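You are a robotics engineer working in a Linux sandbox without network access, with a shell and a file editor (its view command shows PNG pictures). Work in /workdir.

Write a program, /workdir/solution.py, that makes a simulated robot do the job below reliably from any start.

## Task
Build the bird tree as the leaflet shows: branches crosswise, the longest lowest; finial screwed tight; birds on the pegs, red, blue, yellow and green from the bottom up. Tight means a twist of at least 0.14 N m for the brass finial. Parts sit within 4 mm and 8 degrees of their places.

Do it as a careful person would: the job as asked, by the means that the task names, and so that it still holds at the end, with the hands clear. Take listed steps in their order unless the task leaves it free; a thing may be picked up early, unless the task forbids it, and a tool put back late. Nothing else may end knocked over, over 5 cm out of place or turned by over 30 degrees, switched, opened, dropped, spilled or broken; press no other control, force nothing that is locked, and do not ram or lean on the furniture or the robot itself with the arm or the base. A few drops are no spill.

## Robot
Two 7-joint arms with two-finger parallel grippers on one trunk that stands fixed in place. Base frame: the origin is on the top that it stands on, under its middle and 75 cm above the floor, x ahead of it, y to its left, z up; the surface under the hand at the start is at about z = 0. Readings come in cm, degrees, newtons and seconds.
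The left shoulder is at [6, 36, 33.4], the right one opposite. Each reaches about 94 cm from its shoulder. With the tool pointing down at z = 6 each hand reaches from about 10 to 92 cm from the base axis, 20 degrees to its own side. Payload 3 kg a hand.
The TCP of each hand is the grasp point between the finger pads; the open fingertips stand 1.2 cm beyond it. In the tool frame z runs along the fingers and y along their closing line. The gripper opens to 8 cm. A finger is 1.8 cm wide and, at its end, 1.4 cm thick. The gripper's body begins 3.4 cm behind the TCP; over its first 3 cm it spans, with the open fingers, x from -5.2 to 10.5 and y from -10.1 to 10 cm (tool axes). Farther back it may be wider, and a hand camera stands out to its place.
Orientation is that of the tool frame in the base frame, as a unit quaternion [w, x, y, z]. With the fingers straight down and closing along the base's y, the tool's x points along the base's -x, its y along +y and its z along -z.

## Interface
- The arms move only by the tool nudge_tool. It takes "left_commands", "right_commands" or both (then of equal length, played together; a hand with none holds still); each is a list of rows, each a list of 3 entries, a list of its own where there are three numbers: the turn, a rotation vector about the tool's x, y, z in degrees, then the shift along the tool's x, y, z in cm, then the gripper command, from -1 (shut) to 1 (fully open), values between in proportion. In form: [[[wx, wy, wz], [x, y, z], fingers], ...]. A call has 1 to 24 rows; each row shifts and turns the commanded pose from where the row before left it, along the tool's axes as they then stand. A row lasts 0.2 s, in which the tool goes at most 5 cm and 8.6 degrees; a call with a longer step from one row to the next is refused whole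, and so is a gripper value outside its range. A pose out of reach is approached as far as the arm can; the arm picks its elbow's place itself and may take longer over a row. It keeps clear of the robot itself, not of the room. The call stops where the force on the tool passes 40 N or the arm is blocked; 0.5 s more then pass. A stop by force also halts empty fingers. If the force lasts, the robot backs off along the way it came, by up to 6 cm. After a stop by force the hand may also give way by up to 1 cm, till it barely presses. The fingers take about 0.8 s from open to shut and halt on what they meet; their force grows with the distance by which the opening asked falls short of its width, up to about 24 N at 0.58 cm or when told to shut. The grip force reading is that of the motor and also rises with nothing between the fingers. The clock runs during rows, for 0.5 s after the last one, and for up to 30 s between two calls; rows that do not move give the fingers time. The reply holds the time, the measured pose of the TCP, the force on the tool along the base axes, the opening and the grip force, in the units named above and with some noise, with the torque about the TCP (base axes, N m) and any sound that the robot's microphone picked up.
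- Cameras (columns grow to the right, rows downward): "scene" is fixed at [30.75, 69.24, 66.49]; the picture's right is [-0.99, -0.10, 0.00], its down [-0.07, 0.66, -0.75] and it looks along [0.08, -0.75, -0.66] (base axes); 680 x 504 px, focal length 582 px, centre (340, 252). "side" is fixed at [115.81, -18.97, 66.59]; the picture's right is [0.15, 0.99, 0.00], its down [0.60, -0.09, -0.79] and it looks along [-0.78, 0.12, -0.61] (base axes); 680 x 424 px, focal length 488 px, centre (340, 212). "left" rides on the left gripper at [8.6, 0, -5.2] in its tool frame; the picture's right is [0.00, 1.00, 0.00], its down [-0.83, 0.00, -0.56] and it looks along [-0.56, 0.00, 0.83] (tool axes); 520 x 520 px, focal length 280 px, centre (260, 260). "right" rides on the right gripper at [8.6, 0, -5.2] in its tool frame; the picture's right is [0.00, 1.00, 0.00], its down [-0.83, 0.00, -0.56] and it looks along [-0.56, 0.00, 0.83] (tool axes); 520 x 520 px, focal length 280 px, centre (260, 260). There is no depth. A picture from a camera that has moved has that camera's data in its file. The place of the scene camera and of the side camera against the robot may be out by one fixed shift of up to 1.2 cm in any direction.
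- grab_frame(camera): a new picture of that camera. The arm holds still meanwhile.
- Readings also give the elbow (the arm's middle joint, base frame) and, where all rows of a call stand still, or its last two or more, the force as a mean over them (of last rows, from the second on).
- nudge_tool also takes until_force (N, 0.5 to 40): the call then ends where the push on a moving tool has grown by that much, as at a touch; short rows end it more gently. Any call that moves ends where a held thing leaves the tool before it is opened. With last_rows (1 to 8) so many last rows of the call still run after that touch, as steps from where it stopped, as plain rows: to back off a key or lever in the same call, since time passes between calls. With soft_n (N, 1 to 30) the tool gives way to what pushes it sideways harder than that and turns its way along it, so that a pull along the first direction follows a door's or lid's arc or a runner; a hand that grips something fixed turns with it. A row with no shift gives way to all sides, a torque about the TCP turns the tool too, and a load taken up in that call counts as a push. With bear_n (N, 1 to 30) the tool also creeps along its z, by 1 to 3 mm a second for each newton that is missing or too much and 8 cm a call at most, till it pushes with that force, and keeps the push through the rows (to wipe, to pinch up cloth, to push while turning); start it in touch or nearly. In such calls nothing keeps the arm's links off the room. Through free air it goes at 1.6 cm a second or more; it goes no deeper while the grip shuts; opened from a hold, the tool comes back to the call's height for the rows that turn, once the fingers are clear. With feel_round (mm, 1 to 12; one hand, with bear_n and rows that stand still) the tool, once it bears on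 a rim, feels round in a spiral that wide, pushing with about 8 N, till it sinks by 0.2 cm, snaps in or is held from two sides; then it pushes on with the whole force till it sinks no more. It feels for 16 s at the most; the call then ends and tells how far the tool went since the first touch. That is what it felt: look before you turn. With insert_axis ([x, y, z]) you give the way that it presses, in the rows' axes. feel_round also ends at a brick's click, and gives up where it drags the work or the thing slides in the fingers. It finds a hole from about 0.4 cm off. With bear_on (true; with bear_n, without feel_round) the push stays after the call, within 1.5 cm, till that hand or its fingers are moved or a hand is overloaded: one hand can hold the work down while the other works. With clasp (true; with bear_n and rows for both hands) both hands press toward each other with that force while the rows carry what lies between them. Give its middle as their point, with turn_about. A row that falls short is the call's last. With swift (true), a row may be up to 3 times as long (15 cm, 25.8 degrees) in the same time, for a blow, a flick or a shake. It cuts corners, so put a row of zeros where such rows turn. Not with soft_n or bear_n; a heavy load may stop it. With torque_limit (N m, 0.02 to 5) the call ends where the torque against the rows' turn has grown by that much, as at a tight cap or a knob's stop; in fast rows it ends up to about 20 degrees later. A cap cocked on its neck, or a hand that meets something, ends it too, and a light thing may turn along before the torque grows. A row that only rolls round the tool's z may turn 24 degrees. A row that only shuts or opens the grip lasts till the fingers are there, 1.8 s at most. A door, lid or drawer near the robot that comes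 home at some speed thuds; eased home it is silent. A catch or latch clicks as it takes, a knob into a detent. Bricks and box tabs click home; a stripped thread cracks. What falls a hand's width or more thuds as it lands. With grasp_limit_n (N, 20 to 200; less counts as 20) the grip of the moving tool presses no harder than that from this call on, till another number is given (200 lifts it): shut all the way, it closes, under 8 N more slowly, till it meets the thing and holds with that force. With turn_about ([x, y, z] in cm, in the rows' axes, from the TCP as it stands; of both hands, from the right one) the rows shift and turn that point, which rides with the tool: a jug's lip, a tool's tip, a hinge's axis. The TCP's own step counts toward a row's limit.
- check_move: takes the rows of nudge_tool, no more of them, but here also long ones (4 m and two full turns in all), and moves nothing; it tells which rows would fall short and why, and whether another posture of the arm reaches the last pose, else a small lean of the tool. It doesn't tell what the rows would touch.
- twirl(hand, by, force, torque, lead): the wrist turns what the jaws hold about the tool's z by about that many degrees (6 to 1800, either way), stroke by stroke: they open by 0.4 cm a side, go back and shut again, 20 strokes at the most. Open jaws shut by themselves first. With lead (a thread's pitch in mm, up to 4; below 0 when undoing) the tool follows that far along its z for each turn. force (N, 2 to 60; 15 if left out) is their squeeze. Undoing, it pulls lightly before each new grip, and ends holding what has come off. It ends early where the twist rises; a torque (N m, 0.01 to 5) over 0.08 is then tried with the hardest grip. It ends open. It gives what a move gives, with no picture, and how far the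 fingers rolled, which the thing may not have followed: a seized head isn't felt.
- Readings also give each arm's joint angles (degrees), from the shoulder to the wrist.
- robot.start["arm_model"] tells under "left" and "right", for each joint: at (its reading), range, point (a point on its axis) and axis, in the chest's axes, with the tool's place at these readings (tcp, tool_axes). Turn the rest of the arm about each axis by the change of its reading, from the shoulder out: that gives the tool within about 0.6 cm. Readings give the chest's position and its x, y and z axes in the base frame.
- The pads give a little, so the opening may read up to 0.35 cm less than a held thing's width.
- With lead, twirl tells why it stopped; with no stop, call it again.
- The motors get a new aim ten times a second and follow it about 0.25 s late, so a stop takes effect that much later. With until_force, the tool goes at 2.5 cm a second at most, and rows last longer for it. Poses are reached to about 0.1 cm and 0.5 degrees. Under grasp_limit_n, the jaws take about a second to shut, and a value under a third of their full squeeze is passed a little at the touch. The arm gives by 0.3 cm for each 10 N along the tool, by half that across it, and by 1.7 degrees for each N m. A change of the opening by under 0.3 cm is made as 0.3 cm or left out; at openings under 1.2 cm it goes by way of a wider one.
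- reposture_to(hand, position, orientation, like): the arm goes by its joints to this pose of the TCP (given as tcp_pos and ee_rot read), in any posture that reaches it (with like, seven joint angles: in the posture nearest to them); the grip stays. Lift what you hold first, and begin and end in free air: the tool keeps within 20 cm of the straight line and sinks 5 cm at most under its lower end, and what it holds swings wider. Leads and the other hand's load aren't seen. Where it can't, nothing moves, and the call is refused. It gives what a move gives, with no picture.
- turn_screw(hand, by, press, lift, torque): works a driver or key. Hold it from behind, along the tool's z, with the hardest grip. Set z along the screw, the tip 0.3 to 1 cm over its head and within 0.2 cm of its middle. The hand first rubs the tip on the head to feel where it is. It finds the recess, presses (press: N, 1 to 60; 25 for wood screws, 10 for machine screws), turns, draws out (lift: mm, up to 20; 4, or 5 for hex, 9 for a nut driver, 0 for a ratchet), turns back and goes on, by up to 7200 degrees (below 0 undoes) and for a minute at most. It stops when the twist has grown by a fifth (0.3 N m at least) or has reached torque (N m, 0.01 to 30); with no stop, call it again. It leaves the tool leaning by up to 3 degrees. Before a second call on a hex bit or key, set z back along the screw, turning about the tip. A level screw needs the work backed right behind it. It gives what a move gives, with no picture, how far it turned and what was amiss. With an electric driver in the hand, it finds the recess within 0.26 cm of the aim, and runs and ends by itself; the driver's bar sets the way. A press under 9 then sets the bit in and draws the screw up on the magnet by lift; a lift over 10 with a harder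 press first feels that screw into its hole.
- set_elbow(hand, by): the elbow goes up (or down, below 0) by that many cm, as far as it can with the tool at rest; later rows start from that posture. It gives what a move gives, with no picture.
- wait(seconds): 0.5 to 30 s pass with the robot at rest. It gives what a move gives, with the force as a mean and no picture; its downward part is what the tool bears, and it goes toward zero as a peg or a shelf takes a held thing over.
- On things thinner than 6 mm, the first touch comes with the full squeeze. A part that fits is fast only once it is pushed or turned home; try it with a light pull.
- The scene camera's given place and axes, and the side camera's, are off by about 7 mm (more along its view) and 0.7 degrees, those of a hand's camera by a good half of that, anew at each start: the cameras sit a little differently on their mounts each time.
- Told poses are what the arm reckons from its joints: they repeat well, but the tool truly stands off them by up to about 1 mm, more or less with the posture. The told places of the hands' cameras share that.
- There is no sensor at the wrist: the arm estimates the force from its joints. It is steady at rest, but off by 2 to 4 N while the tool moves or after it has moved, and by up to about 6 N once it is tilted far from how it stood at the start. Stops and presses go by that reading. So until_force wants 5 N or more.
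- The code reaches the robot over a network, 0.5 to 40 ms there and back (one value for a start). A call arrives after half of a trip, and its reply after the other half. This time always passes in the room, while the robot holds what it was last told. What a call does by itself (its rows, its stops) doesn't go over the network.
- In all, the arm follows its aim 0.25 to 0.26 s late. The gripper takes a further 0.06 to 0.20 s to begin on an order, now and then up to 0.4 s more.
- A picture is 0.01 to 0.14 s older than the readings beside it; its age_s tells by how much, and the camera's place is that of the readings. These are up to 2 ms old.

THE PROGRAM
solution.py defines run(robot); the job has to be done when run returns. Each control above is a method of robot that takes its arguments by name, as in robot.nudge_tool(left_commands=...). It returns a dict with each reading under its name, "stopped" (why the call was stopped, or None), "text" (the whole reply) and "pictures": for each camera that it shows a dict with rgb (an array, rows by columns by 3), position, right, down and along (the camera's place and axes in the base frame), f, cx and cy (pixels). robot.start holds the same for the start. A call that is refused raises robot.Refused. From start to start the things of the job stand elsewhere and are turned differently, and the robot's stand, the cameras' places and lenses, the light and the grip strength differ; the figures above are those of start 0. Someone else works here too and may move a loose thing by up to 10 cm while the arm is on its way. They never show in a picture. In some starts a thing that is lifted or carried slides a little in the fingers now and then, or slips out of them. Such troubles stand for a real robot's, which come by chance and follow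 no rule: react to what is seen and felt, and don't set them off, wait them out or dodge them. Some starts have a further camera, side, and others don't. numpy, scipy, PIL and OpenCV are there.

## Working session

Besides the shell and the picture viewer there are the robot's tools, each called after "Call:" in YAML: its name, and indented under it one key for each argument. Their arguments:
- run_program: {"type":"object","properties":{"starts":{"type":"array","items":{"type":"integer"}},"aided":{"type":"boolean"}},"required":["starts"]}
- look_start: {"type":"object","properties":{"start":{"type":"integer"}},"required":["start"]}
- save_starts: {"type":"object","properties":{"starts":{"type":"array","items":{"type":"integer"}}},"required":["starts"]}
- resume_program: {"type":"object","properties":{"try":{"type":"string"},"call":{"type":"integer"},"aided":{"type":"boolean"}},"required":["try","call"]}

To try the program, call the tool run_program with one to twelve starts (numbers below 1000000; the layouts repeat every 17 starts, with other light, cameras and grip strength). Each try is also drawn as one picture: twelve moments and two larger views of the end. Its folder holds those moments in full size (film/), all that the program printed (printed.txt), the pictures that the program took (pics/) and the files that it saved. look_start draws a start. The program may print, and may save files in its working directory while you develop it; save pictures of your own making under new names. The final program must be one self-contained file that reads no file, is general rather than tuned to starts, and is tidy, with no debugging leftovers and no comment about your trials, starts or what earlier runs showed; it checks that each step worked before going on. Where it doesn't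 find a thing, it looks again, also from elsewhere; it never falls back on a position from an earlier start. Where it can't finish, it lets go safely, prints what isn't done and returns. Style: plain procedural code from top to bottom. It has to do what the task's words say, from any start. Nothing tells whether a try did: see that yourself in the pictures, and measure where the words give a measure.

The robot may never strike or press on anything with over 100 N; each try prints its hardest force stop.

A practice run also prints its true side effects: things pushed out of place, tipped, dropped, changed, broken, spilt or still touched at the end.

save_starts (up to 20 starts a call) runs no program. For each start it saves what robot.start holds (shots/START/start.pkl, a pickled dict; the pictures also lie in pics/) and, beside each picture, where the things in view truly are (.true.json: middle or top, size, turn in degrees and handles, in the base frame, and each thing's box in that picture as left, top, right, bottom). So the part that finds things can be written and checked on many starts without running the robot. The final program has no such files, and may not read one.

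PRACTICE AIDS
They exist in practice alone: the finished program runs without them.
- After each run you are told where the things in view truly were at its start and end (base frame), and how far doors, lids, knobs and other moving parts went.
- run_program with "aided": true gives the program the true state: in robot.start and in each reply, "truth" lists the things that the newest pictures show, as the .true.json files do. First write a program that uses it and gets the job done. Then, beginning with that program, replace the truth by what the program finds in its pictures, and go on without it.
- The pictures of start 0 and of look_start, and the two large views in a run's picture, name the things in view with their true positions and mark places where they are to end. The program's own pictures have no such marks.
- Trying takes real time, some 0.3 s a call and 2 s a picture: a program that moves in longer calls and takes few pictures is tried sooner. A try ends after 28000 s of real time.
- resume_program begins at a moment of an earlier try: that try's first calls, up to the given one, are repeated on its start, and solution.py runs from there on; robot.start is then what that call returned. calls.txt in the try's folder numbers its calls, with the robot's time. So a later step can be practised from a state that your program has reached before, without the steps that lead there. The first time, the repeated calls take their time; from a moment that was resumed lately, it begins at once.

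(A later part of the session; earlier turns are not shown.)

```bash
cd /workdir; cat src/a_base.py src/b_shapes.py
```

```text
"""Builds the bird tree: stem, spacers and branches, finial, birds.

Lengths are in cm and angles in degrees. A pose is a 4 x 4 matrix in the base frame.
Each part is found by fitting its shape to the hand cameras' pictures, carried along
paths checked against a model of the table, and looked at again once it is in place.
"""
from itertools import product
from types import SimpleNamespace

import cv2
import numpy as np
from numpy.linalg import inv, norm
from scipy import ndimage
from scipy.sparse.csgraph import dijkstra
from scipy.spatial import ConvexHull
from scipy.spatial.transform import Rotation

HANDS = ("left", "right")
job = SimpleNamespace()


class Setback(Exception):
    """A step did not work as planned; the caller looks again and retries."""


class Failure(Exception):
    """The job cannot be finished."""


# ---------------------------------------------------------------- geometry

def shift(x=0.0, y=0.0, z=0.0):
    pose = np.eye(4)
    pose[:3, 3] = x, y, z
    return pose


def spin(vector):
    """The pose that turns by a rotation vector."""
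    pose = np.eye(4)
    pose[:3, :3] = Rotation.from_rotvec(vector, degrees=True).as_matrix()
    return pose


def turn(axis, angle):
    return spin([angle * (axis == name) for name in "xyz"])


def apply(pose, points):
    return points @ np.swapaxes(pose[..., :3, :3], -1, -2) + pose[..., None, :3, 3]


def moved(pose, offset):
    return shift(*offset) @ pose


def rotation_between(a, b):
    """The rotation vector from pose a to pose b, in a's axes."""
    relative = np.swapaxes(a[..., :3, :3], -1, -2) @ b[..., :3, :3]
    return Rotation.from_matrix(relative).as_rotvec(degrees=True)


def resembles(pose, others, distance):
    """Which of some poses lie within a distance of a pose and are turned much like it."""
    return (norm(rotation_between(pose, others), axis=1) < 20) & (norm((others - pose)[:, :3, 3], axis=1) < distance)


def heading_of(vector):
    return np.degrees(np.arctan2(vector[1], vector[0]))


def lean_of(pose):
    return np.degrees(np.arccos(np.clip(pose[..., 2, 2], -1, 1)))


def pointing(heading, tilt=0.0):
    """The tool's turn when its camera looks toward a heading; a positive tilt lowers the camera."""
    return turn("z", heading) @ turn("y", 180 - tilt)


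def block(low, high, frame=np.eye(4), rounding=0.0):
    """An obstacle: a box between two corners in a frame, with rounded edges."""
    low, high = np.array(low, float), np.array(high, float)
    return frame @ shift(*(low + high) / 2), (high - low) / 2 - rounding, rounding


def ball(centre, radius):
    return shift(*centre), np.zeros(3), radius


def skin(box, spacing):
    """Points spread over the faces of a box."""
    frame, half = box[0], box[1] + box[2]
    ticks = [np.linspace(-h, h, int(np.ceil(2 * h / spacing)) + 1) for h in half]
    points = np.array(list(product(*ticks)))
    return apply(frame, points[(np.abs(points) > half - 1e-6).any(1)])


def gaps(points, boxes):
    """The distance of each point to the nearest of some boxes, below zero inside one."""
    points = points.astype(np.float32)
    nearest = np.full(points.shape[:-1], 50, np.float32)
    for frame, half, rounding in boxes:
        frame = inv(frame).astype(np.float32)
        beyond = np.abs(points @ frame[:3, :3].T + frame[:3, 3]) - half.astype(np.float32)
        x, y, z = np.moveaxis(beyond, -1, 0)
        outside = np.sqrt(np.maximum(x, 0) ** 2 + np.maximum(y, 0) ** 2 + np.maximum(z, 0) ** 2)
        inside = np.minimum(np.maximum(np.maximum(x, y), z), 0)
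        nearest = np.minimum(nearest, outside + inside - rounding)
    return nearest


# ---------------------------------------------------------------- the shapes of the kit

BOARD_TOP, BOARD_HALF = 1.2, (13.5, 44.0)
BASE_TOP, BASE_HALF, STEM_FOOT = 4.0, 5.5, 1.8
STEM_WOOD, STEM_LENGTH = 19.2, 20.0
SPACER_HEIGHT, BRANCH_THICKNESS, PEG_HEIGHT = 3.2, 1.0, 0.85
BRANCH_LENGTHS = (23.0, 20.0, 15.0, 12.0)
BIRD_COLOURS, ROUND_KINDS = ("red", "blue", "yellow", "green"), ("spacer", "finial")


def lathe(profile, frame=np.eye(4), sides=20):
    """The corners of a turned piece, given as (radius, height) pairs."""
    angles = (np.arange(sides) + 0.5) * 2 * np.pi / sides
    return apply(frame, np.array([(r * np.cos(a), r * np.sin(a), z) for r, z in profile for a in angles]))


def egg(radii, frame, rings=11):
    angles = np.linspace(0.1, np.pi - 0.1, rings)
    return apply(frame, lathe(zip(np.sin(angles), np.cos(angles)), sides=2 * rings) * radii)


def brick(low, high, frame=np.eye(4)):
    return apply(frame, np.array(list(product(*zip(low, high))), float))


def square(half, z):
    return lathe([(half * np.sqrt(2), z)], sides=4)


def edge_samples(start, end, facing, other_facing, piece):
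    length = norm(end - start)
    count = int(np.ceil(length / (0.25 + 0.02 * length)))
    return [(*(start + (end - start) * (k + 0.5) / count), *((end - start) / count), *facing, *other_facing, piece)
            for k in range(count)]


def make_shape(pieces, rims=(), stressed=(), bore=0.0, **more):
    """A shape of convex pieces, with points along their edges and along the rims of its holes.

    The edges of the stressed pieces count for more in a fit.
    """
    planes, samples = [], []
    for piece, corners in enumerate(pieces):
        hull = ConvexHull(corners)
        planes.append(np.unique(hull.equations.round(4), axis=0))
        for face, side in product(range(len(hull.simplices)), range(3)):
            other = hull.neighbors[face, side]
            facing, other_facing = hull.equations[[face, other], :3]
            if other > face and facing @ other_facing < 0.9999:
                samples += edge_samples(*corners[np.delete(hull.simplices[face], side)], facing, other_facing, piece)
    for corners, up in rims:
        for start, end in zip(corners, np.roll(corners, 1, 0)):
            samples += edge_samples(start, end, (0, 0, up), (0, 0, up), -1)
    samples = np.array(samples)
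    keep = np.ones(len(samples), bool)
    for (piece, walls), sign in product(enumerate(planes), (0.03, -0.03)):
        beside = samples[:, :3] + sign * (samples[:, 6:9] - samples[:, 9:12])
        keep &= (samples[:, 12] == piece) | (samples[:, 12] < 0) | ((beside @ walls[:, :3].T + walls[:, 3]).max(1) > 0)
    point, run, facing, other_facing, piece = np.split(samples[keep], [3, 6, 9, 12], 1)
    crease = ((facing * other_facing).sum(1) < 0.6) | (piece[:, 0] < 0)
    return SimpleNamespace(pieces=pieces, corners=np.vstack(pieces), planes=planes, point=point, run=run, facing=facing,
                           other_facing=other_facing, piece=piece[:, 0], crease=crease,
                           stress=np.where(np.isin(piece[:, 0], stressed), 5, 1), bore=bore, **more)


def base_shape():
    return make_shape([brick((-BASE_HALF, -BASE_HALF, BASE_TOP - 0.01), (BASE_HALF, BASE_HALF, BASE_TOP))],
                      [(square(0.63, BASE_TOP), 1)], middle=np.array([0, 0, BASE_TOP]), outline=(BASE_HALF, BASE_HALF))


def stem_shape():
    """Its frame is at the lower end, z along it."""
    wood = brick((-0.58, -0.58, 0.02), (0.58, 0.58, STEM_WOOD - 0.02))
    stud = lathe([(0.25, STEM_WOOD), (0.25, STEM_LENGTH)], sides=12)
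    return make_shape([wood, stud], stressed=[1], middle=np.array([0, 0, 9.6]), outline=(9.0, 0.65),
                      boxes=[block((-0.6, -0.6, 0), (0.6, 0.6, STEM_LENGTH))])


def spacer_shape():
    return make_shape([lathe([(1.5, 0), (1.5, SPACER_HEIGHT)])],
                      [(lathe([(0.93, 0)]), -1), (lathe([(0.93, SPACER_HEIGHT)]), 1)], bore=0.93,
                      middle=np.array([0, 0, 1.6]), outline=(0, 1.6),
                      boxes=[block((-1.5, -1.5, -0.1), (1.5, 1.5, 3.3), rounding=0.9)])


def branch_shape(length):
    """Its frame is under the hub, x along it."""
    half, top = length / 2, BRANCH_THICKNESS
    corners = [shift(x * (half - 0.6), y * 0.3) for x, y in product((-1, 1), repeat=2)]
    pegs = [shift(side * (half - 1.1), 0, top) for side in (-1, 1)]
    pieces = [np.vstack([lathe([(0.59, 0.02), (0.59, top - 0.02)], corner, 16) for corner in corners]),
              brick((-1.39, -1.39, 0.02), (1.39, 1.39, top - 0.02))]
    pieces += [lathe([(0.18, 0), (0.18, PEG_HEIGHT - 0.15), (0.08, PEG_HEIGHT)], peg, 12) for peg in pegs]
    boxes = [block((-half, -0.9, 0), (half, 0.9, top)), block((-1.4, -1.4, 0), (1.4, 1.4, top))]
    boxes += [block((-0.25, -0.25, 0), (0.25, 0.25, PEG_HEIGHT), peg) for peg in pegs]
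    return make_shape(pieces, [(square(0.65, top), 1), (square(0.65, 0), -1)], [2, 3], middle=np.array([0, 0, 0.5]),
                      outline=(half - 0.9, 0.95), boxes=boxes, pegs=pegs)


def finial_shape():
    return make_shape([lathe([(1.21, 0), (1.21, 1.58), (0.62, 2.54), (0.02, 3.03)], sides=24)],
                      middle=np.array([0, 0, 1.2]), outline=(0, 1.25),
                      boxes=[block((-1.25, -1.25, -0.2), (1.25, 1.25, 3.0), rounding=0.9)])


def bird_shape():
    """Its frame is under the foot, x where the beak points."""
    tail = (0, -0.52, -0.13), (1.6, 0.52, 0.13), shift(-2.1, 0, 2.21) @ turn("y", 35)
    body = [(1.4 * np.sqrt(1 - ((z - 1.1) / 1.7) ** 2), z) for z in np.arange(0, 2.8, 0.3)]
    pieces = [lathe(body, sides=24), egg((0.87, 0.87, 0.88), shift(0.3, 0, 2.84), 13), brick(*tail),
              lathe([(0.27, -0.6), (0.01, 0)], shift(1.78, 0, 2.85) @ turn("y", 90), 10)]
    pieces += [egg((0.96, 0.22, 0.61), shift(-0.19, side * 1.26, 1.41) @ turn("y", 22), 9) for side in (-1, 1)]
    boxes = [block((-1.4, -1.4, -0.25), (1.4, 1.4, 2.6), rounding=1.25), ball((0.3, 0, 2.84), 0.87), block(*tail)]
    return make_shape(pieces, middle=np.array([0, 0, 1.5]), outline=(0, 1.45), boxes=boxes)


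def kit():
    """All parts in the order in which they go on, each with the level of the tree that it belongs to."""
    def part(name, kind, shape, level):
        return SimpleNamespace(name=name, kind=kind, shape=shape, level=level, pose=None, hand=None, built=False,
                               cramped=False, last_place=job.site[:3, 3])

    spacer, bird = spacer_shape(), bird_shape()
    parts = [part("stem", "stem", stem_shape(), 0)]
    for level, length in enumerate(BRANCH_LENGTHS):
        parts += [part("spacer %d" % (level + 1), "spacer", spacer, level),
                  part("%d cm branch" % length, "branch", branch_shape(length), level)]
    parts.append(part("finial", "finial", finial_shape(), 4))
    for (level, colour), which in product(enumerate(BIRD_COLOURS), ("first", "second")):
        parts.append(part("%s %s bird" % (which, colour), colour, bird, level))
    return parts


def furniture(site):
    """The board, the base between its cleats, and the two rests for the stem."""
    (x, y), half, cleat = BOARD_HALF, BASE_HALF, BASE_HALF + 1
    return [block((-x, -y, -1), (x, y, BOARD_TOP), site), block((-half, -half, 0), (half, half, BASE_TOP), site),
            block((-cleat, -2.8, 0), (cleat, 2.8, 2.3), site), block((-2.8, -cleat, 0), (2.8, cleat, 2.3), site),
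            block((-12.6, -33.5, 0), (-9, -32.5, 1.9), site), block((-12.6, -20.9, 0), (-9, -19.9, 1.9), site)]


def part_boxes(part, pose):
    return [(pose @ frame, half, rounding) for frame, half, rounding in part.shape.boxes]
```

```bash
cd /workdir; cat src/c_arm.py
```

```text
# ---------------------------------------------------------------- the robot's body

CAMERA_MOUNT = shift(8.64, 0, -5.2) @ turn("y", -34.2) @ turn("z", 90)
EASY_POSTURE = np.array([0, 10, 0, 110, 0, 65, -45.0])
POSTURE_WEIGHTS = np.array([0.2, 0.2, 1.0, 0.1, 0.4, 0.2, 0.1])
ARM_RADII = np.array([7.5, 8.5, 7, 7, 4.5, 4.5, 6.5, 6, 6, 5.5, 6.5])


def tool_pose(hand):
    w, x, y, z = job.now[hand + "_ee_rot"]
    return shift(*job.now[hand + "_tcp_pos"]) @ spin(Rotation.from_quat([x, y, z, w]).as_rotvec(degrees=True))


def posture(hand):
    return np.array(job.now[hand + "_joint angles"], float)


def finger_boxes(opening):
    near = opening / 2
    return [block((-0.9, near, -1.2), (0.9, near + 1.4, 1.2), turn("z", side)) for side in (0, 180)] + \
           [block((-1.05, near + 0.4, -3.6), (1.05, near + 2.7, -1.2), turn("z", side)) for side in (0, 180)]


def hand_boxes(hand):
    """The gripper's body with its camera and the wrist's last link, in the tool frame."""
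    return [block((-2.0, -10.2, -11.5), (2.0, 10.2, -3.4)),
            block((-5.2, -1.7, -8.2), (-2.0, 1.7, -4.4)),
            block((-1.4, -1.4, -2.8), (1.4, 1.4, 0.1), CAMERA_MOUNT),
            block((0, -0.6, -0.6), (6.5, 0.6, 0.6), shift(2, 0, -9.7) @ turn("y", -26)),
            block((-3.2, -3.5, -10.5), (3.2, 3.5, -8.5)),
            block((-4.4, -4.4, -16), (4.4, 10, -10.4), turn("z", 0 if hand == "left" else 180))]


def finger_points(opening):
    return np.vstack([skin(box, 0.4) for box in finger_boxes(opening)])


def body_points(hand):
    return np.vstack([skin(box, 1.0 if k == 5 else 0.65) for k, box in enumerate(hand_boxes(hand))])


def arm_axes(hand, postures):
    """Points on the joint axes, their directions and the tool's pose, for many postures."""
    model = job.robot.start["arm_model"][hand]
    frame = np.tile(job.chest, (len(postures), 1, 1))
    points, axes = [], []
    for point, axis, change in zip(np.array(model["point"]), np.array(model["axis"]), (postures - model["at"]).T):
        points.append(frame[:, :3, :3] @ point + frame[:, :3, 3])
        axes.append(frame[:, :3, :3] @ axis)
        step = np.tile(np.eye(4), (len(postures), 1, 1))
        step[:, :3, :3] = Rotation.from_rotvec(np.outer(change, axis), degrees=True).as_matrix()
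        step[:, :3, 3] = point - step[:, :3, :3] @ point
        frame = frame @ step
    tool = shift(*model["tcp"])
    tool[:3, :3] = np.transpose(model["tool_axes"])
    return np.stack(points, 1), np.stack(axes, 1), frame @ tool


def arm_balls(hand, postures):
    """Centres of the balls that cover an arm from the upper arm to the wrist, and the tool's pose.

    The arms mirror each other, so the strut of each forearm passes its wrist on the inner side.
    """
    points, axes, tool = arm_axes(hand, postures)
    upper, elbow, wrist = points[:, 2], points[:, 3], points[:, 4]
    back = axes[:, 4] * np.sign(((elbow - wrist) * axes[:, 4]).sum(1, keepdims=True))
    strut = wrist + (-7.5 if hand == "left" else 7.5) * axes[:, 5]
    behind = tool[:, :3, 3] - 19.5 * tool[:, :3, 2]
    centres = [upper, elbow, wrist + 32 * back, wrist + 23 * back, strut + 16 * back, strut + 8 * back,
               strut, wrist, (wrist + behind) / 2, behind, behind - 5 * tool[:, :3, 2]]
    return np.stack(centres, 1), tool


def solve_arm(hand, goals, postures, relax=False):
    """Postures that reach the goals, from given ones on, and their ease: 1 is ample, below 0 is out of reach.

    Ease runs out at full stretch, at a joint's end, as the wrist folds back, and as the shoulder nears the leaflet.
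    """
    low, high = np.transpose(job.robot.start["arm_model"][hand]["range"])
    postures = np.array(postures, float)
    rounds = 45 if relax else 14
    for count in range(rounds):
        points, axes, tool = arm_axes(hand, postures)
        twist = np.radians(np.einsum("nij,nj->ni", tool[:, :3, :3], rotation_between(tool, goals)))
        error = np.hstack([(goals[:, :3, 3] - tool[:, :3, 3]) / 30, twist])
        jacobian = np.concatenate([np.cross(axes, tool[:, None, :3, 3] - points) / 30, axes], 2)
        undo = jacobian @ inv(np.swapaxes(jacobian, 1, 2) @ jacobian + 0.003 * np.eye(6))
        step = np.degrees(np.einsum("nij,nj->ni", undo, error))
        if relax and count < rounds - 10:
            pull = 0.3 * POSTURE_WEIGHTS * (EASY_POSTURE - postures)
            pull += np.maximum(low + 28 - postures, 0) - np.maximum(postures - high + 28, 0)
            step += pull - np.einsum("nij,nkj,nk->ni", undo, jacobian, pull)
        postures += step * np.minimum(1, 25 / (np.abs(step).max(1, keepdims=True) + 1e-9))
        if relax:
            postures[:, 6] = (postures[:, 6] - EASY_POSTURE[6] + 180) % 360 - 180 + EASY_POSTURE[6]
        postures[:, :6] = np.clip(postures[:, :6], low[:6], high[:6])
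    bulge = points[:, 1] + (7 if hand == "left" else -7) * axes[:, 1] - (0, 0, 6)
    ease = np.min([(np.linalg.svd(jacobian, compute_uv=False)[:, -1] - 0.08) / 0.08,
                   (np.minimum(postures - low, high - postures).min(1) - 2) / 10,
                   (135 - np.abs(postures[:, 4]) + 2 * postures[:, 5]) / 30, gaps(bulge, job.leaflet) - 4], 0)
    return postures, np.where(norm(error, axis=1) < 0.004, ease, -1)


def best_postures(hand, goals, least_ease=0.5, steps=()):
    """For each goal an easy, free posture near the present one, and its cost (infinite if there is none).

    From that posture the tool can also make some steps along its own axes.
    """
    now = posture(hand)
    seeds = np.array([now, EASY_POSTURE, EASY_POSTURE + (0, 0, 0, 0, 80, 0, 0), EASY_POSTURE - (0, 0, 0, 0, 80, 0, 0)])
    repeated = np.repeat(goals, len(seeds), 0)
    postures, ease = solve_arm(hand, repeated, np.tile(seeds, (len(goals), 1)), relax=True)
    good = (ease > least_ease) & (arm_gap(hand, postures) > 1 + 2 * least_ease)
    for step in steps:
        if good.any():
            stepped, stepped_ease = solve_arm(hand, repeated[good] @ shift(*step), postures[good])
            ease[good] = np.minimum(ease[good], stepped_ease)
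            good[good] = (stepped_ease > least_ease) & (arm_gap(hand, stepped) > 1 + least_ease)
    cost = np.sqrt(((postures - EASY_POSTURE) ** 2) @ POSTURE_WEIGHTS) / 60 + np.abs(postures - now).max(1) / 200
    cost = np.where(good, cost + 3 * np.maximum(1 - ease, 0), np.inf).reshape(len(goals), -1)
    return postures.reshape(len(goals), -1, 7)[np.arange(len(goals)), cost.argmin(1)], cost.min(1)


def can_slide_to(hand, tools):
    """Whether an arm gets to each of some poses near by without taking up another posture."""
    return solve_arm(hand, tools, np.tile(posture(hand), (len(tools), 1)))[1] > 0.1


# ---------------------------------------------------------------- what is in the way

def obstacles(hand, without=None):
    """All that a hand must keep clear of: first the ground, then the robot, the leaflet and the parts.

    A hand that waits for its turn will find the other arm at rest.
    """
    other = HANDS[hand == "left"]
    centres, tool = arm_balls(other, (posture(other) if hand == job.moving else job.rest[other])[None])
    boxes = job.ground + job.fixed + job.unseen + job.leaflet
    boxes += [ball(centre, radius + 1) for centre, radius in zip(centres[0], ARM_RADII)]
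    boxes += [(tool[0] @ frame, half, 1.0) for frame, half, _ in hand_boxes(other) + finger_boxes(8)]
    for part in job.parts:
        if part.pose is not None and part.hand != hand and part is not without:
            boxes += part_boxes(part, tool[0] @ part.in_hand if part.hand else part.pose)
    return boxes


def clustered(points):
    """Points in equally long groups that each lie close together, with the groups' centres and radii."""
    cell = np.unique(np.floor(points / 3.5), axis=0, return_inverse=True)[1].ravel()
    groups = [points[cell == k] for k in range(cell.max() + 1)]
    groups = np.array([np.resize(group[first:first + 24], (24, 3))
                       for group in groups for first in range(0, len(group), 24)])
    centres = (groups.min(1) + groups.max(1)) / 2
    return groups, centres, norm(groups - centres[:, None], axis=2).max(1)


def least_gap(poses, cloud, boxes):
    """For each pose, the least distance from a clustered cloud that rides on it to some boxes, 3 at most."""
    groups, centres, radii = cloud
    least, placed, middle = np.full(len(poses), 3.0), apply(poses, centres), centres.mean(0)
    reach, middles = (norm(centres - middle, axis=1) + radii).max(), apply(poses, middle[None])[:, 0]
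    for box in boxes:
        near = np.flatnonzero((gaps(middles, [box]) - reach < least) & (least > -0.3))
        if len(near):
            gap = gaps(placed[near], [box])
            least[near] = np.minimum(least[near], (gap + radii).min(1))
            pose, group = np.nonzero((gap - radii < least[near, None]) & (least[near, None] > -0.3))
            np.minimum.at(least, near[pose], gaps(apply(poses[near[pose]], groups[group]), [box]).min(1))
    return least


def arm_gap(hand, postures):
    return (gaps(arm_balls(hand, postures)[0], obstacles(hand)) - ARM_RADII).min(1)


def carried_cloud(hand):
    """The hand as it is, with what it holds, as points in the tool frame."""
    points = [job.body[hand][0].reshape(-1, 3), finger_points(job.now[hand + "_width"])]
    for part in job.parts:
        if part.hand == hand:
            points += [skin(box, 0.8) for box in part_boxes(part, part.in_hand)]
    return clustered(np.unique(np.vstack(points), axis=0))


def room_around(hand, tools):
    """The room that a hand, its load and its arm have at some poses near by; below zero out of reach."""
    postures, ease = solve_arm(hand, tools, np.tile(posture(hand), (len(tools), 1)))
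    room = np.minimum(least_gap(tools, carried_cloud(hand), obstacles(hand)), arm_gap(hand, postures))
    return np.where(ease > -0.5, room, -1)


# ---------------------------------------------------------------- moving

def call(control, **arguments):
    reply = getattr(job.robot, control)(**arguments)
    job.now = {**job.now, **reply}
    return reply


def slide(hand, goal, pace=4.0, **options):
    """Moves the tool straight to a pose, by at most pace cm a row; tells why it stopped early, if so."""
    tool = job.aim[hand]
    way, twist = goal[:3, 3] - tool[:3, 3], rotation_between(tool, goal)
    count = int(max(1, np.ceil(norm(way) / pace), np.ceil(norm(twist) / 7)))
    rows = []
    for _ in range(count):
        rows.append([(twist / count).tolist(), (way @ tool[:3, :3] / count).tolist(), job.grip[hand]])
        tool = tool @ spin(twist / count)
    rows.append([[0, 0, 0], [0, 0, 0], job.grip[hand]])
    for first in range(0, count, 24):
        reply = call("nudge_tool", **{hand + "_commands": rows[first:first + 24]}, **options)
        job.aim[hand] = tool_pose(hand)
        if reply["stopped"]:
            return reply["stopped"]
        if "out of reach" in reply["text"]:
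            raise Setback("the %s arm fell short" % hand)
    job.aim[hand] = goal
    return None


def set_opening(hand, opening):
    job.grip[hand] = float(np.clip(opening / 4 - 1, -1, 1))
    call("nudge_tool", **{hand + "_commands": [[[0, 0, 0], [0, 0, 0], job.grip[hand]]]})
    return job.now[hand + "_width"]


def leg_is_free(hand, start, end, cloud, boxes, margin):
    """Whether the straight way between two postures keeps a margin; it may begin and end closer to things."""
    tools = arm_axes(hand, np.linspace(start, end, 9))[2]
    length = norm(np.diff(apply(tools, cloud[1]), axis=0), axis=2).max(1).sum()
    count = int(length / 1.5) + 3
    centres, tools = arm_balls(hand, np.linspace(start, end, count))
    line = np.linspace(tools[0, :3, 3], tools[-1, :3, 3], count)
    if norm(tools[:, :3, 3] - line, axis=1).max() > 17 or tools[:, 2, 3].min() < line[:, 2].min() - 3.5:
        return False
    gap = np.minimum(least_gap(tools, cloud, boxes), (gaps(centres, boxes) - ARM_RADII).min(1))
    gone = np.linspace(0, length, count)
    wanted = np.minimum(gap[0] - 0.15 + 0.12 * gone, gap[-1] - 0.15 + 0.12 * gone[::-1])
    return (gap >= np.minimum(wanted, margin)).all()


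def detours(hand, start):
    """A posture and others above, behind and beside it, through which a way may lead."""
    tool = arm_axes(hand, start[None])[2][0]
    home = job.chest[:3, 3] + job.robot.start["arm_model"][hand]["point"][0] - tool[:3, 3]
    home *= (1, 1, 0) / norm(home[:2])
    offsets = [(0, 0, rise) - back * tool[:3, 2] + inward * home
               for rise, back, inward in [(5, 0, 0), (0, 7, 0), (11, 0, 0), (8, 8, 0), (18, 0, 0), (18, 0, 10),
                                          (26, 0, 5), (34, 0, 12), (22, 0, -10)]]
    offsets += [(job.site @ turn("z", angle))[:3, 0] * 7 + (0, 0, 1) for angle in range(0, 360, 45)]
    postures, ease = solve_arm(hand, np.array([moved(tool, offset) for offset in offsets]), [start] * len(offsets))
    return np.vstack([start, postures[ease > 0.2]])


def find_way(hand, start, end, margin):
    """The shortest free chain of postures between two, or None."""
    cloud, boxes = carried_cloud(hand), obstacles(hand)
    stops = np.vstack([job.rest[hand], *(detours(hand, around) for around in (start, end, (start + end) / 2))])
    roomy = np.minimum(least_gap(arm_axes(hand, stops)[2], cloud, boxes), arm_gap(hand, stops)) > 1
    stops = np.vstack([start, end, stops[roomy]])
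    lengths, free = np.abs(stops[:, None] - stops).max(2) + 10, np.eye(len(stops), dtype=bool)
    while True:
        onward = dijkstra(lengths, indices=1, return_predecessors=True)[1]
        if onward[0] < 0:
            return None
        chain = [0]
        while chain[-1] != 1:
            chain.append(onward[chain[-1]])
        for a, b in zip(chain, chain[1:]):
            free[a, b] = free[a, b] or leg_is_free(hand, stops[a], stops[b], cloud, boxes, margin)
            if not free[a, b]:
                lengths[a, b] = lengths[b, a] = np.inf
                break
        else:
            return stops[chain[1:]]


def reposture(hand, pose, like):
    """Takes the arm by its joints to a pose; false if the robot refuses."""
    x, y, z, w = Rotation.from_matrix(pose[:3, :3]).as_quat()
    try:
        stopped = call("reposture_to", hand=hand, position=pose[:3, 3].tolist(), orientation=[w, x, y, z],
                       like=like.tolist())["stopped"]
    except job.robot.Refused:
        return False
    job.aim[hand] = tool_pose(hand) if stopped else pose
    if stopped:
        raise Setback(stopped)
    return True


def go_part_way(hand, stop):
    """Where the robot refuses a leg to a posture: goes half of it, or else straightens the wrist, or goes a little."""
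    start, cloud, boxes = posture(hand), carried_cloud(hand), obstacles(hand)
    straightened = np.where(np.arange(7) == 5, EASY_POSTURE, start)
    vias = [(start + stop) / 2, start + (stop - start) / 5]
    if all(leg_is_free(hand, *leg, cloud, boxes, 0.9) for leg in ((start, straightened), (straightened, stop))):
        vias.insert(1, straightened)
    return any(reposture(hand, arm_axes(hand, via[None])[2][0], via) for via in vias if np.abs(via - start).max() > 10)


def travel(hand, goal, end):
    """Takes the arm through free air to a pose, which it reaches in a given posture."""
    job.moving = hand
    for margin in (1.8, 0.9):
        way = find_way(hand, posture(hand), end, margin)
        if way is not None:
            break
    else:
        raise Setback("no free way for the %s arm" % hand)
    for stop, pose in zip(way, [*arm_axes(hand, way)[2][:-1], goal]):
        refusals = 0
        while not reposture(hand, pose, stop):
            refusals += 1
            if refusals > 4 or not go_part_way(hand, stop):
                raise Setback("the %s arm refused a move" % hand)


def go_to(hand, pose, steps):
    """Takes the tool to the first of some steps off a pose, in a posture from which it can slide to all of them."""
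    park(HANDS[hand == "left"])
    job.tried, goal = (hand, pose), pose @ shift(*steps[0])
    end, cost = best_postures(hand, pose[None], 0, steps)
    if np.isinf(cost[0]):
        raise Setback("it is out of the %s arm's reach" % hand)
    travel(hand, goal, solve_arm(hand, goal[None], end)[0][0])


def rest_pose(hand):
    return shift(38, 42 if hand == "left" else -42, 44) @ pointing(0)


def park(hand):
    if np.abs(posture(hand) - job.rest[hand]).max() > 8:
        travel(hand, rest_pose(hand), job.rest[hand])


def wake_up(robot):
    vars(job).clear()
    job.robot, job.now = robot, dict(robot.start)
    job.parts, job.leaflet, job.unseen, job.failed, job.moving, job.tried = [], [], [], [], None, None
    job.chest = shift(*robot.start["chest position"])
    job.chest[:3, :3] = np.transpose(robot.start["chest axes"])
    job.aim = {hand: tool_pose(hand) for hand in HANDS}
    job.grip = {hand: job.now[hand + "_width"] / 4 - 1 for hand in HANDS}
    job.lens, job.cast = {hand: np.eye(4) for hand in HANDS}, {}
    job.body = {hand: clustered(body_points(hand)) for hand in HANDS}
    job.rest = {hand: solve_arm(hand, rest_pose(hand)[None], [EASY_POSTURE], relax=True)[0][0] for hand in HANDS}
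    job.ground = [block((-200, -200, -50), (200, 200, 0))]
    job.fixed = [block((-8, -4, -5), (4, 4, 120), rounding=3), block((-6, -6, -5), (6, 6, 11), rounding=5),
                 block((-14, -3.2, 7), (8, 3.2, 12.5))]
    for side in (-36, 36):
        job.fixed += [block((-10, side - 9, -9), (14, side + 9, 30), rounding=8), ball((6, side, 33), 12)]
```

```bash
cd /workdir; cat src/d_see.py src/e_fit.py src/f_survey.py
```

```text
# ---------------------------------------------------------------- pictures

# Hue from and to, saturation from and to, least brightness.
COLOURS = {"red": (-12, 11, 0.5, 1, 35), "blue": (200, 228, 0.36, 1, 25), "yellow": (35, 60, 0.5, 1, 35),
           "green": (95, 145, 0.26, 1, 20), "finial": (34, 60, 0.33, 1, 25), "spacer": (22, 40, 0.16, 0.52, 62),
           "stem": (23, 37, 0.36, 0.7, 62), "branch": (-35, 24, 0.1, 0.62, 25)}


def as_view(camera, picture):
    """A picture with its camera's told pose; that of a hand's camera is corrected by job.lens."""
    told = shift(*picture["position"])
    left, _, right = np.linalg.svd(np.stack([picture["right"], picture["down"], picture["along"]], 1))
    told[:3, :3] = left @ right
    rgb = cv2.GaussianBlur(np.asarray(picture["rgb"], np.float32), (0, 0), 0.7)
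    view = SimpleNamespace(camera=camera, told=told, focal=picture["f"], rgb=rgb, kinds={},
                           centre=np.array([picture["cx"], picture["cy"]]) - 0.5, free=np.ones(rgb.shape[:2], bool))
    if camera in HANDS:
        view.tool = told @ inv(CAMERA_MOUNT)
        view.tool[:3, 3] = job.now[camera + "_tcp_pos"]
        view.told, view.opening = view.tool @ CAMERA_MOUNT, job.now[camera + "_width"]
        mask_gripper(view)
    return view


def look(camera):
    return as_view(camera, call("grab_frame", camera=camera)["pictures"][camera])


def eye_of(view):
    return view.told @ job.lens.get(view.camera, np.eye(4))


def project(view, points, eye=None):
    local = apply(inv(eye_of(view) if eye is None else eye), points)
    return local[..., :2] / np.maximum(local[..., 2:], 0.5) * view.focal + view.centre


def pick_pixels(image, pixels, outside=0):
    """The image's values at the nearest pixels."""
    column, row = np.moveaxis(np.rint(pixels).astype(int), -1, 0)
    inside = (column >= 0) & (column < image.shape[1]) & (row >= 0) & (row < image.shape[0])
    values = image[np.where(inside, row, 0), np.where(inside, column, 0)]
    values[~inside] = outside
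    return values


def paint_hull(mask, pixels):
    hull = cv2.convexHull(np.rint(np.clip(pixels, -3000, 3000) * 8).astype(np.int32))
    cv2.fillConvexPoly(mask, hull, 1, shift=3)


def mask_gripper(view):
    """Leaves out the pixels of a hand's picture that its own fingers and body cover."""
    mask = np.zeros(view.rgb.shape[:2], np.uint8)
    for box in finger_boxes(view.opening + 0.1) + [block((-2, -10, -5), (2, 10, -3.5))]:
        paint_hull(mask, project(view, apply(view.tool, skin(box, 30))))
    view.free = cv2.dilate(mask, np.ones((7, 7), np.uint8)) == 0


def floor_grid(xs, ys, z):
    return np.stack(np.broadcast_arrays(xs[:, None], ys[None, :], z), -1).astype(float)


def board_colour(view):
    """Where a picture has the board's greyish teal, judged against the picture's own whites."""
    rgb = cv2.GaussianBlur(view.rgb, (0, 0), 1.5) + 4
    light = rgb.mean(2)
    whites = rgb[(light > np.percentile(light, 75)) & (rgb.max(2) < 252)]
    red, green, blue = np.moveaxis(np.log(rgb / np.median(whites / whites[:, 1:2], 0)), -1, 0)
    return (red - green < -0.05) & (red - green > -0.3) & (np.abs(blue - green - 0.03) < 0.12)


def locate_board(views):
    """The rough pose of the board's middle on the table, x away from the robot, and how well it matches."""
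    xs, ys = np.arange(-10.0, 110), np.arange(-90.0, 90)
    grid = floor_grid(xs, ys, BOARD_TOP)
    teal = np.any([pick_pixels(board_colour(view) & view.free, project(view, grid)) for view in views], 0)
    offsets = floor_grid(np.arange(-50.0, 51), np.arange(-50.0, 51), 0)
    best = (-np.inf, None)
    for heading in np.arange(-90, 90, 1.5):
        x, y, _ = np.moveaxis(np.abs(apply(turn("z", -heading), offsets)), -1, 0)
        face = (x < BOARD_HALF[0] - 0.85) & (y < BOARD_HALF[1] - 0.85) & (np.maximum(x, y) > BASE_HALF + 1)
        weights = np.where(face, 1.0, -1.0 * ((x < BOARD_HALF[0] + 4) & (y < BOARD_HALF[1] + 4))) / face.sum()
        match = cv2.filter2D(teal.astype(np.float32), -1, weights.astype(np.float32), borderType=cv2.BORDER_CONSTANT)
        i, j = np.unravel_index(match.argmax(), match.shape)
        if match[i, j] > best[0]:
            away = np.cos(np.radians(heading - heading_of((xs[i], ys[j])))) > 0
            best = (match[i, j], shift(xs[i], ys[j]) @ turn("z", heading if away else heading + 180))
    return best[1], best[0]


def balance_colours(hand, views):
    """Notes the colour cast of a hand's camera, as it shows on the board."""
    grid = apply(job.site, floor_grid(np.arange(-12.0, 12), np.arange(-42.0, 42), BOARD_TOP))
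    colours = np.vstack([pick_pixels(view.rgb, project(view, grid))[pick_pixels(view.free, project(view, grid))]
                         for view in views]) + 1
    job.cast[hand] = (np.median(colours / colours[:, 1:2], 0) / (0.89, 1, 1.02)).astype(np.float32)


def kind_mask(view, kind):
    """Where a picture has the colour of a kind of part."""
    if not view.kinds:
        hue, strength, light = np.moveaxis(cv2.cvtColor(view.rgb / job.cast[view.camera], cv2.COLOR_RGB2HSV), -1, 0)
        hue = (hue + 60) % 360 - 60
        view.kinds = {name: (hue > first) & (hue < last) & (strength > pale) & (strength < vivid) & (light > dark)
                      for name, (first, last, pale, vivid, dark) in COLOURS.items()}
        holes = ndimage.label(~view.kinds["spacer"])[0]
        view.kinds["spacer"] |= np.bincount(holes.ravel())[holes] < 2500
    return view.kinds[kind]


# ---------------------------------------------------------------- fitting a shape to pictures

CHROMA = (2.0 * np.eye(3) - 0.45).astype(np.float32)


def box_planes(box):
    frame, half, rounding = box
    normals = np.vstack([frame[:3, :3].T, -frame[:3, :3].T])
    return np.column_stack([normals, -normals @ frame[:3, 3] - np.tile(half + 0.8 * rounding, 2)])


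def crossing(points, eye, planes):
    """Whether the sight lines through some points meet a convex piece, and whether in front of them."""
    depth = points @ planes[:, :3].T + planes[:, 3]
    rate = (eye - points) @ planes[:, :3].T
    along = -depth / np.where(np.abs(rate) < 1e-9, 1e-9, rate)
    enter, leave = np.where(rate < 0, along, -np.inf).max(1), np.where(rate >= 0, along, np.inf).min(1)
    meets = (enter < leave) & (enter < 1)
    return meets, meets & (leave > 0.002)


def through_bore(shape, eye):
    """Which edge points an eye, in the shape's frame, sees through the other end of its bore."""
    point = shape.point
    along = (2 * (shape.middle[2] - point[:, 2]) / (eye[2] - point[:, 2] + 1e-9))[:, None]
    return norm((point + along * (eye - point))[:, :2], axis=1) < shape.bore - 0.08


def visible_edges(shape, view, seen, covers):
    """The shape's edge points that show when it has the pose seen in the camera's frame.

    Gives them with their outward directions in the picture, the pixels of edge that each
    stands for, and whether each lies on the outline.
    """
    eye = inv(seen)[:3, 3]
    front, other_front = ((facing * (eye - shape.point)).sum(1) > 0 for facing in (shape.facing, shape.other_facing))
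    far_rim = (shape.piece < 0) & ~front & through_bore(shape, eye)
    index = np.flatnonzero((front != other_front) | (shape.crease & front) | far_rim)
    point, outline = shape.point[index], (front != other_front)[index]
    pixel = project(view, point, inv(seen))
    run = project(view, point + 0.1 * shape.run[index], inv(seen)) - pixel
    normal = run[:, ::-1] * (1, -1) / (norm(run, axis=1, keepdims=True) + 1e-9)
    outward = shape.facing[index] + shape.other_facing[index]
    normal *= np.where(((project(view, point + 0.01 * outward, inv(seen)) - pixel) * normal).sum(1) < 0, -1, 1)[:, None]
    shows = (apply(seen, point)[:, 2] > 2) & pick_pixels(view.free, pixel)
    for piece, planes in enumerate(shape.planes):
        meets, hides = crossing(point, eye, planes)
        shows &= ~hides | (shape.piece[index] == piece) | far_rim[index]
        outline &= ~meets | (shape.piece[index] == piece)
    for box in covers:
        shows &= ~crossing(apply(seen, point), np.zeros(3), box_planes(box))[1]
    weight = np.minimum(10 * norm(run, axis=1), 8) * shape.stress[index]
    return point[shows], normal[shows], weight[shows], outline[shows]


def edge_peaks(view, pixel, normal, outline, reach, kind):
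    """Along each line, where the picture's four likeliest edges lie, and how likely each is."""
    offsets = np.arange(-reach - 3, reach + 3.1, 0.5)
    lines = (pixel[:, None] + offsets[:, None] * normal[:, None]).astype(np.float32)
    colour = cv2.remap(view.rgb, lines, None, cv2.INTER_CUBIC, borderMode=cv2.BORDER_REPLICATE)
    slope = norm((colour[:, 2:] - colour[:, :-2]) @ CHROMA, axis=2) / (colour.mean((1, 2))[:, None] + 30)
    before, peak, after = slope[:, 4:-6], slope[:, 5:-5], slope[:, 6:-4]
    score = peak ** 2 / (peak ** 2 + 0.06 ** 2) * ((peak > before) & (peak >= after))
    place = offsets[6:-6] + 0.25 * (before - after) / np.minimum(before - 2 * peak + after, -1e-6)
    if kind is not None:
        own = cv2.remap(kind_mask(view, kind).astype(np.float32), lines, None, cv2.INTER_LINEAR)
        inside, outside = (own[:, :-12] + own[:, 2:-10]) / 2, (own[:, 12:] + own[:, 10:-2]) / 2
        score *= np.where(outline[:, None], (0.55 + 0.45 * inside) * (1 - 0.4 * outside), 1)
    best = np.argsort(-score, 1)[:, :4]
    return np.take_along_axis(place, best, 1), np.take_along_axis(score, best, 1)


def measure_edges(shape, placing, guess, views, kind, covers, reach):
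    """For all edge points in all views: the edges found, their scores and weights, and how they move with the guess."""
    found = []
    for view in views:
        seen = placing(guess, view)
        point, normal, weight, outline = visible_edges(shape, view, seen, covers(view))
        if len(point) > 3:
            pixel = project(view, point, inv(seen))
            nudged = np.array([placing(guess + step, view) for step in 0.01 * np.eye(len(guess))])
            motion = ((project(view, point, inv(nudged)) - pixel) * normal).sum(2).T / 0.01
            span = np.clip(reach * np.percentile(norm(motion, axis=1), 80), 3, 40).round()
            found.append((*edge_peaks(view, pixel, normal, outline, span, kind), weight, motion))
    return [np.concatenate(column) for column in zip(*found)]


def search_edges(place, score, weight, motion, scale):
    """The change of the guess that brings the most edge points onto edges, by ever narrower random trials."""
    random = np.random.default_rng(0)
    some = random.choice(len(weight), 250, p=weight / weight.sum())
    place, score, motion = (values[some].astype(np.float32) for values in (place, score, motion))
    mean, spread = np.zeros(motion.shape[1]), scale ** 2 * np.eye(motion.shape[1])
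    for _ in range(6):
        trials = random.multivariate_normal(mean, spread, 400).astype(np.float32)
        trials[0] = mean
        offsets = trials @ motion.T
        width = np.maximum(0.35 * offsets.std(0), 0.9)[:, None]
        match = (score / (1 + ((offsets[..., None] - place) / width) ** 2)).max(2).mean(1)
        best = trials[np.argsort(0.002 * (trials ** 2).sum(1) - match)[:30]]
        mean, spread = best.mean(0), 1.3 * np.cov(best.T) + 1e-6 * np.eye(len(mean))
    return mean


def fit_edges(shape, placing, count, views, kind=None, covers=lambda view: ()):
    """Finds count numbers, each about 0 +- 1, for which placing(numbers, view) lays the shape on the picture's edges.

    Gives them, the share of the edges that match, and how many pixels of edge there were to match.
    """
    guess, quality, amount = np.zeros(count), 0.0, 0.0
    for reach, searching in ((2.5, True), (0.8, True), (0.2, False)):
        found = measure_edges(shape, placing, guess, views, kind, covers, reach)
        if not found:
            return guess, 0.0, 0.0
        place, score, weight, motion = found
        change = search_edges(*found, reach / 2.5) if searching else np.zeros(count)
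        for width in (2.0, 1.5, 1.0, 1.0, 0.8, 0.8):
            miss = place - (motion @ change)[:, None]
            match = score * np.exp(-0.5 * (miss / width) ** 2)
            miss, match = np.take_along_axis(miss, match.argmax(1)[:, None], 1)[:, 0], match.max(1)
            weighted = motion.T * (weight * match / 4)
            change += np.linalg.solve(weighted @ motion + np.eye(count), weighted @ miss - guess - change)
        guess, quality, amount = guess + change, weight @ match / weight.sum(), weight.sum()
    return guess, quality, amount


def nudge(numbers):
    return shift(*numbers[:3]) @ spin(numbers[3:])


def calibrate(hand, views):
    """Finds the base, and with it how the hand's camera really sits on its mount; tells how well they match."""
    shape, quality = base_shape(), 0.0
    for site_spread, lens_spread in (((1.2, 1.2, 0.1, 0, 0, 1.5), (0, 0, 0, 0, 0, 0)),
                                     ((0.3, 0.3, 0.1, 0.2, 0.2, 0.5), (0.4, 0.4, 0.5, 0.5, 0.5, 0.5)),
                                     ((0.3, 0.3, 0.1, 0.2, 0.2, 0.5), (0.3, 0.3, 0.3, 0.4, 0.4, 0.4))):
        def placing(numbers, view):
            return inv(eye_of(view) @ nudge(numbers[6:] * lens_spread)) @ job.site @ nudge(numbers[:6] * site_spread)

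        numbers, quality, _ = fit_edges(shape, placing, 12, views)
        job.lens[hand] = job.lens[hand] @ nudge(numbers[6:] * lens_spread)
        site = job.site @ nudge(numbers[:6] * site_spread)
        job.site = shift(*apply(site, np.array([[0, 0, BASE_TOP]]))[0, :2]) @ turn("z", heading_of(site[:, 0]))
    for view in views:
        mask_gripper(view)
    return quality


def covers_for(part, pose):
    """The things that may hide a part at a pose, as a function that gives them in a view's camera frame."""
    others = [other for other in job.parts if other is not part]
    size = norm(part.shape.corners - part.shape.middle, axis=1).max()
    known = {}

    def covers(view):
        if id(view) not in known:
            boxes = furniture(job.site)[:2] * (part.kind is not None) + job.leaflet
            for other in others:
                if other.hand == view.camera:
                    boxes += part_boxes(other, view.tool @ other.in_hand)
                elif other.hand is None and other.pose is not None:
                    boxes += part_boxes(other, other.pose)
            sight, back = np.linspace(eye_of(view)[:3, 3], centre_of(part.shape, pose), 16), inv(eye_of(view))
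            near = [box for box in boxes if gaps(sight, [box]).min() < size + 0.7]
            known[id(view)] = [(back @ frame, half - 0.06, rounding) for frame, half, rounding in near]
        return known[id(view)]

    return covers


def centre_of(shape, pose):
    return apply(pose, shape.middle[None])[..., 0, :]


def swell(shape, amount):
    """Lets a shape seem a little larger or smaller than it is, so that blur is not taken for distance."""
    scale = 1 + amount * (0.003 if shape.outline[0] else 0.02)
    return shift(*shape.middle) @ np.diag([scale, scale, scale, 1]) @ shift(*-shape.middle)


def fit_pose(shape, pose, views, spread, kind, covers):
    """Fits a shape that may be off a pose by a spread: along its own x, y, z, and in turns about its middle."""
    def posed(numbers):
        return pose @ shift(*shape.middle) @ nudge(numbers[:6] * spread) @ shift(*-shape.middle)

    def placing(numbers, view):
        return inv(eye_of(view)) @ posed(numbers) @ swell(shape, numbers[6])

    numbers, quality, amount = fit_edges(shape, placing, 7, views, kind, covers)
    return posed(numbers), quality * min(1.0, amount / 120)


def edge_match(shape, pose, views, kind, covers):
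    """The share of a shape's edges that lie near edges of the pictures, with no fitting."""
    matched, amount = 0.0, 1.0
    for view in views:
        seen = inv(eye_of(view)) @ pose
        point, normal, weight, outline = visible_edges(shape, view, seen, covers(view))
        if len(point):
            width = max(1.2, 0.12 * view.focal / norm(seen[:3, 3]))
            place, score = edge_peaks(view, project(view, point, inv(seen)), normal, outline, round(2 * width), kind)
            matched += weight @ (score * np.exp(-0.5 * (place / width) ** 2)).max(1)
            amount += weight.sum()
    return matched / amount

# ---------------------------------------------------------------- looking around

def view_poses(target, distance, headings, tilts):
    """Tool poses that show a point in the clear part of the hand's picture."""
    spot = CAMERA_MOUNT[:3, 3] + distance * turn("y", -20)[:3, 2]
    return np.array([shift(*target) @ pointing(*way) @ shift(*-spot) for way in product(headings, tilts)])


def open_poses(hand, poses):
    """The postures for some poses and their costs, infinite where the hand has no room."""
    postures, cost = best_postures(hand, poses)
    cost[least_gap(poses, carried_cloud(hand), obstacles(hand)) < 2] = np.inf
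    return postures, cost


def look_from(hand, poses, extra_cost=0):
    """A picture from the easiest of some poses, or None if none can be reached."""
    park(HANDS[hand == "left"])
    postures, cost = open_poses(hand, poses)
    cost += extra_cost
    for k in np.argsort(cost)[:4]:
        if np.isfinite(cost[k]):
            try:
                travel(hand, poses[k], postures[k])
                return look(hand)
            except Setback:
                continue
    return None


def views_of_base(hand):
    """Pictures of the base with the hand turned in as many different ways as come easily."""
    poses = view_poses(job.site[:3, 3] + (0, 0, BASE_TOP), 22, range(0, 360, 30), (-55, -20, 18))
    park(HANDS[hand == "left"])
    postures, cost = open_poses(hand, poses)
    chosen = [cost.argmin()]
    for _ in range(7):
        apart = np.min([norm(rotation_between(poses[k], poses), axis=1) for k in chosen], 0)
        chosen.append((apart - 20 * cost).argmax())
    views = []
    while chosen:
        k = min(chosen, key=lambda k: np.abs(postures[k] - posture(hand)).max())
        chosen.remove(k)
        views.append(look_from(hand, poses[k:k + 1]))
    return [view for view in views if view is not None]


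def handiest(point):
    """The hands in the order of how easily they get above a point."""
    return sorted(HANDS, key=lambda hand: abs(norm(point[:2] - (6, 36 if hand == "left" else -36)) - 50))


def views_of_table(spots, distance):
    """Pictures looking down on some points of the table."""
    views = []
    for spot in sorted(spots, key=lambda spot: handiest(spot)[0]):
        poses = view_poses(spot, distance, range(0, 360, 30), (-20, -32, -8))
        for hand in handiest(spot):
            view = look_from(hand, poses, np.tile((0, 0.5, 0.5), 12))
            if view is not None:
                views.append(view)
                break
    return views


def table_spots(xs, ys):
    return list(apply(job.site, floor_grid(np.array(xs), np.array(ys), 0).reshape(-1, 3)))


def find_base():
    """Finds the board, then the base on it, and calibrates the hands' cameras there; gives far and close pictures."""
    overview = [as_view(camera, picture) for camera, picture in job.robot.start["pictures"].items()]
    for attempt in range(3):
        job.site, match = locate_board(overview)
        found, leaning = bool(match > 0.5), job.site @ shift(-14.5) @ turn("y", -30)
        job.unseen = [block((-25, -50, -5), (25, 50, 5), job.site), block((-10, -37, 0), (0, 23, 31), leaning)] * found
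        for hand in HANDS:
            park(hand)
        overview = [look(camera) for camera in job.robot.start["pictures"] if camera in HANDS or attempt or not found]
        if found or attempt:
            close = {}
            for hand in HANDS:
                job.lens[hand], close[hand] = np.eye(4), views_of_base(hand)
                if calibrate(hand, close[hand]) < 0.5:
                    break
                balance_colours(hand, close[hand])
            else:
                return [view for view in overview if view.camera in HANDS], close["left"] + close["right"]
            overview += sum(close.values(), [])
    raise Setback("the base was not found")


def get_bearings():
    """Finds the base and the leaflet; gives pictures of the whole table."""
    overview, close = find_base()
    table = views_of_table(table_spots((-9, 11), (-36, -18, 0, 18, 36)), 28)
    for hand in HANDS:
        calibrate(hand, [view for view in close + table + overview if view.camera == hand])
    locate_leaflet(table + overview)
    job.ground += furniture(job.site)
    job.base = SimpleNamespace(kind=None, shape=base_shape(), pose=job.site, seat=job.site)
    return table + close
```

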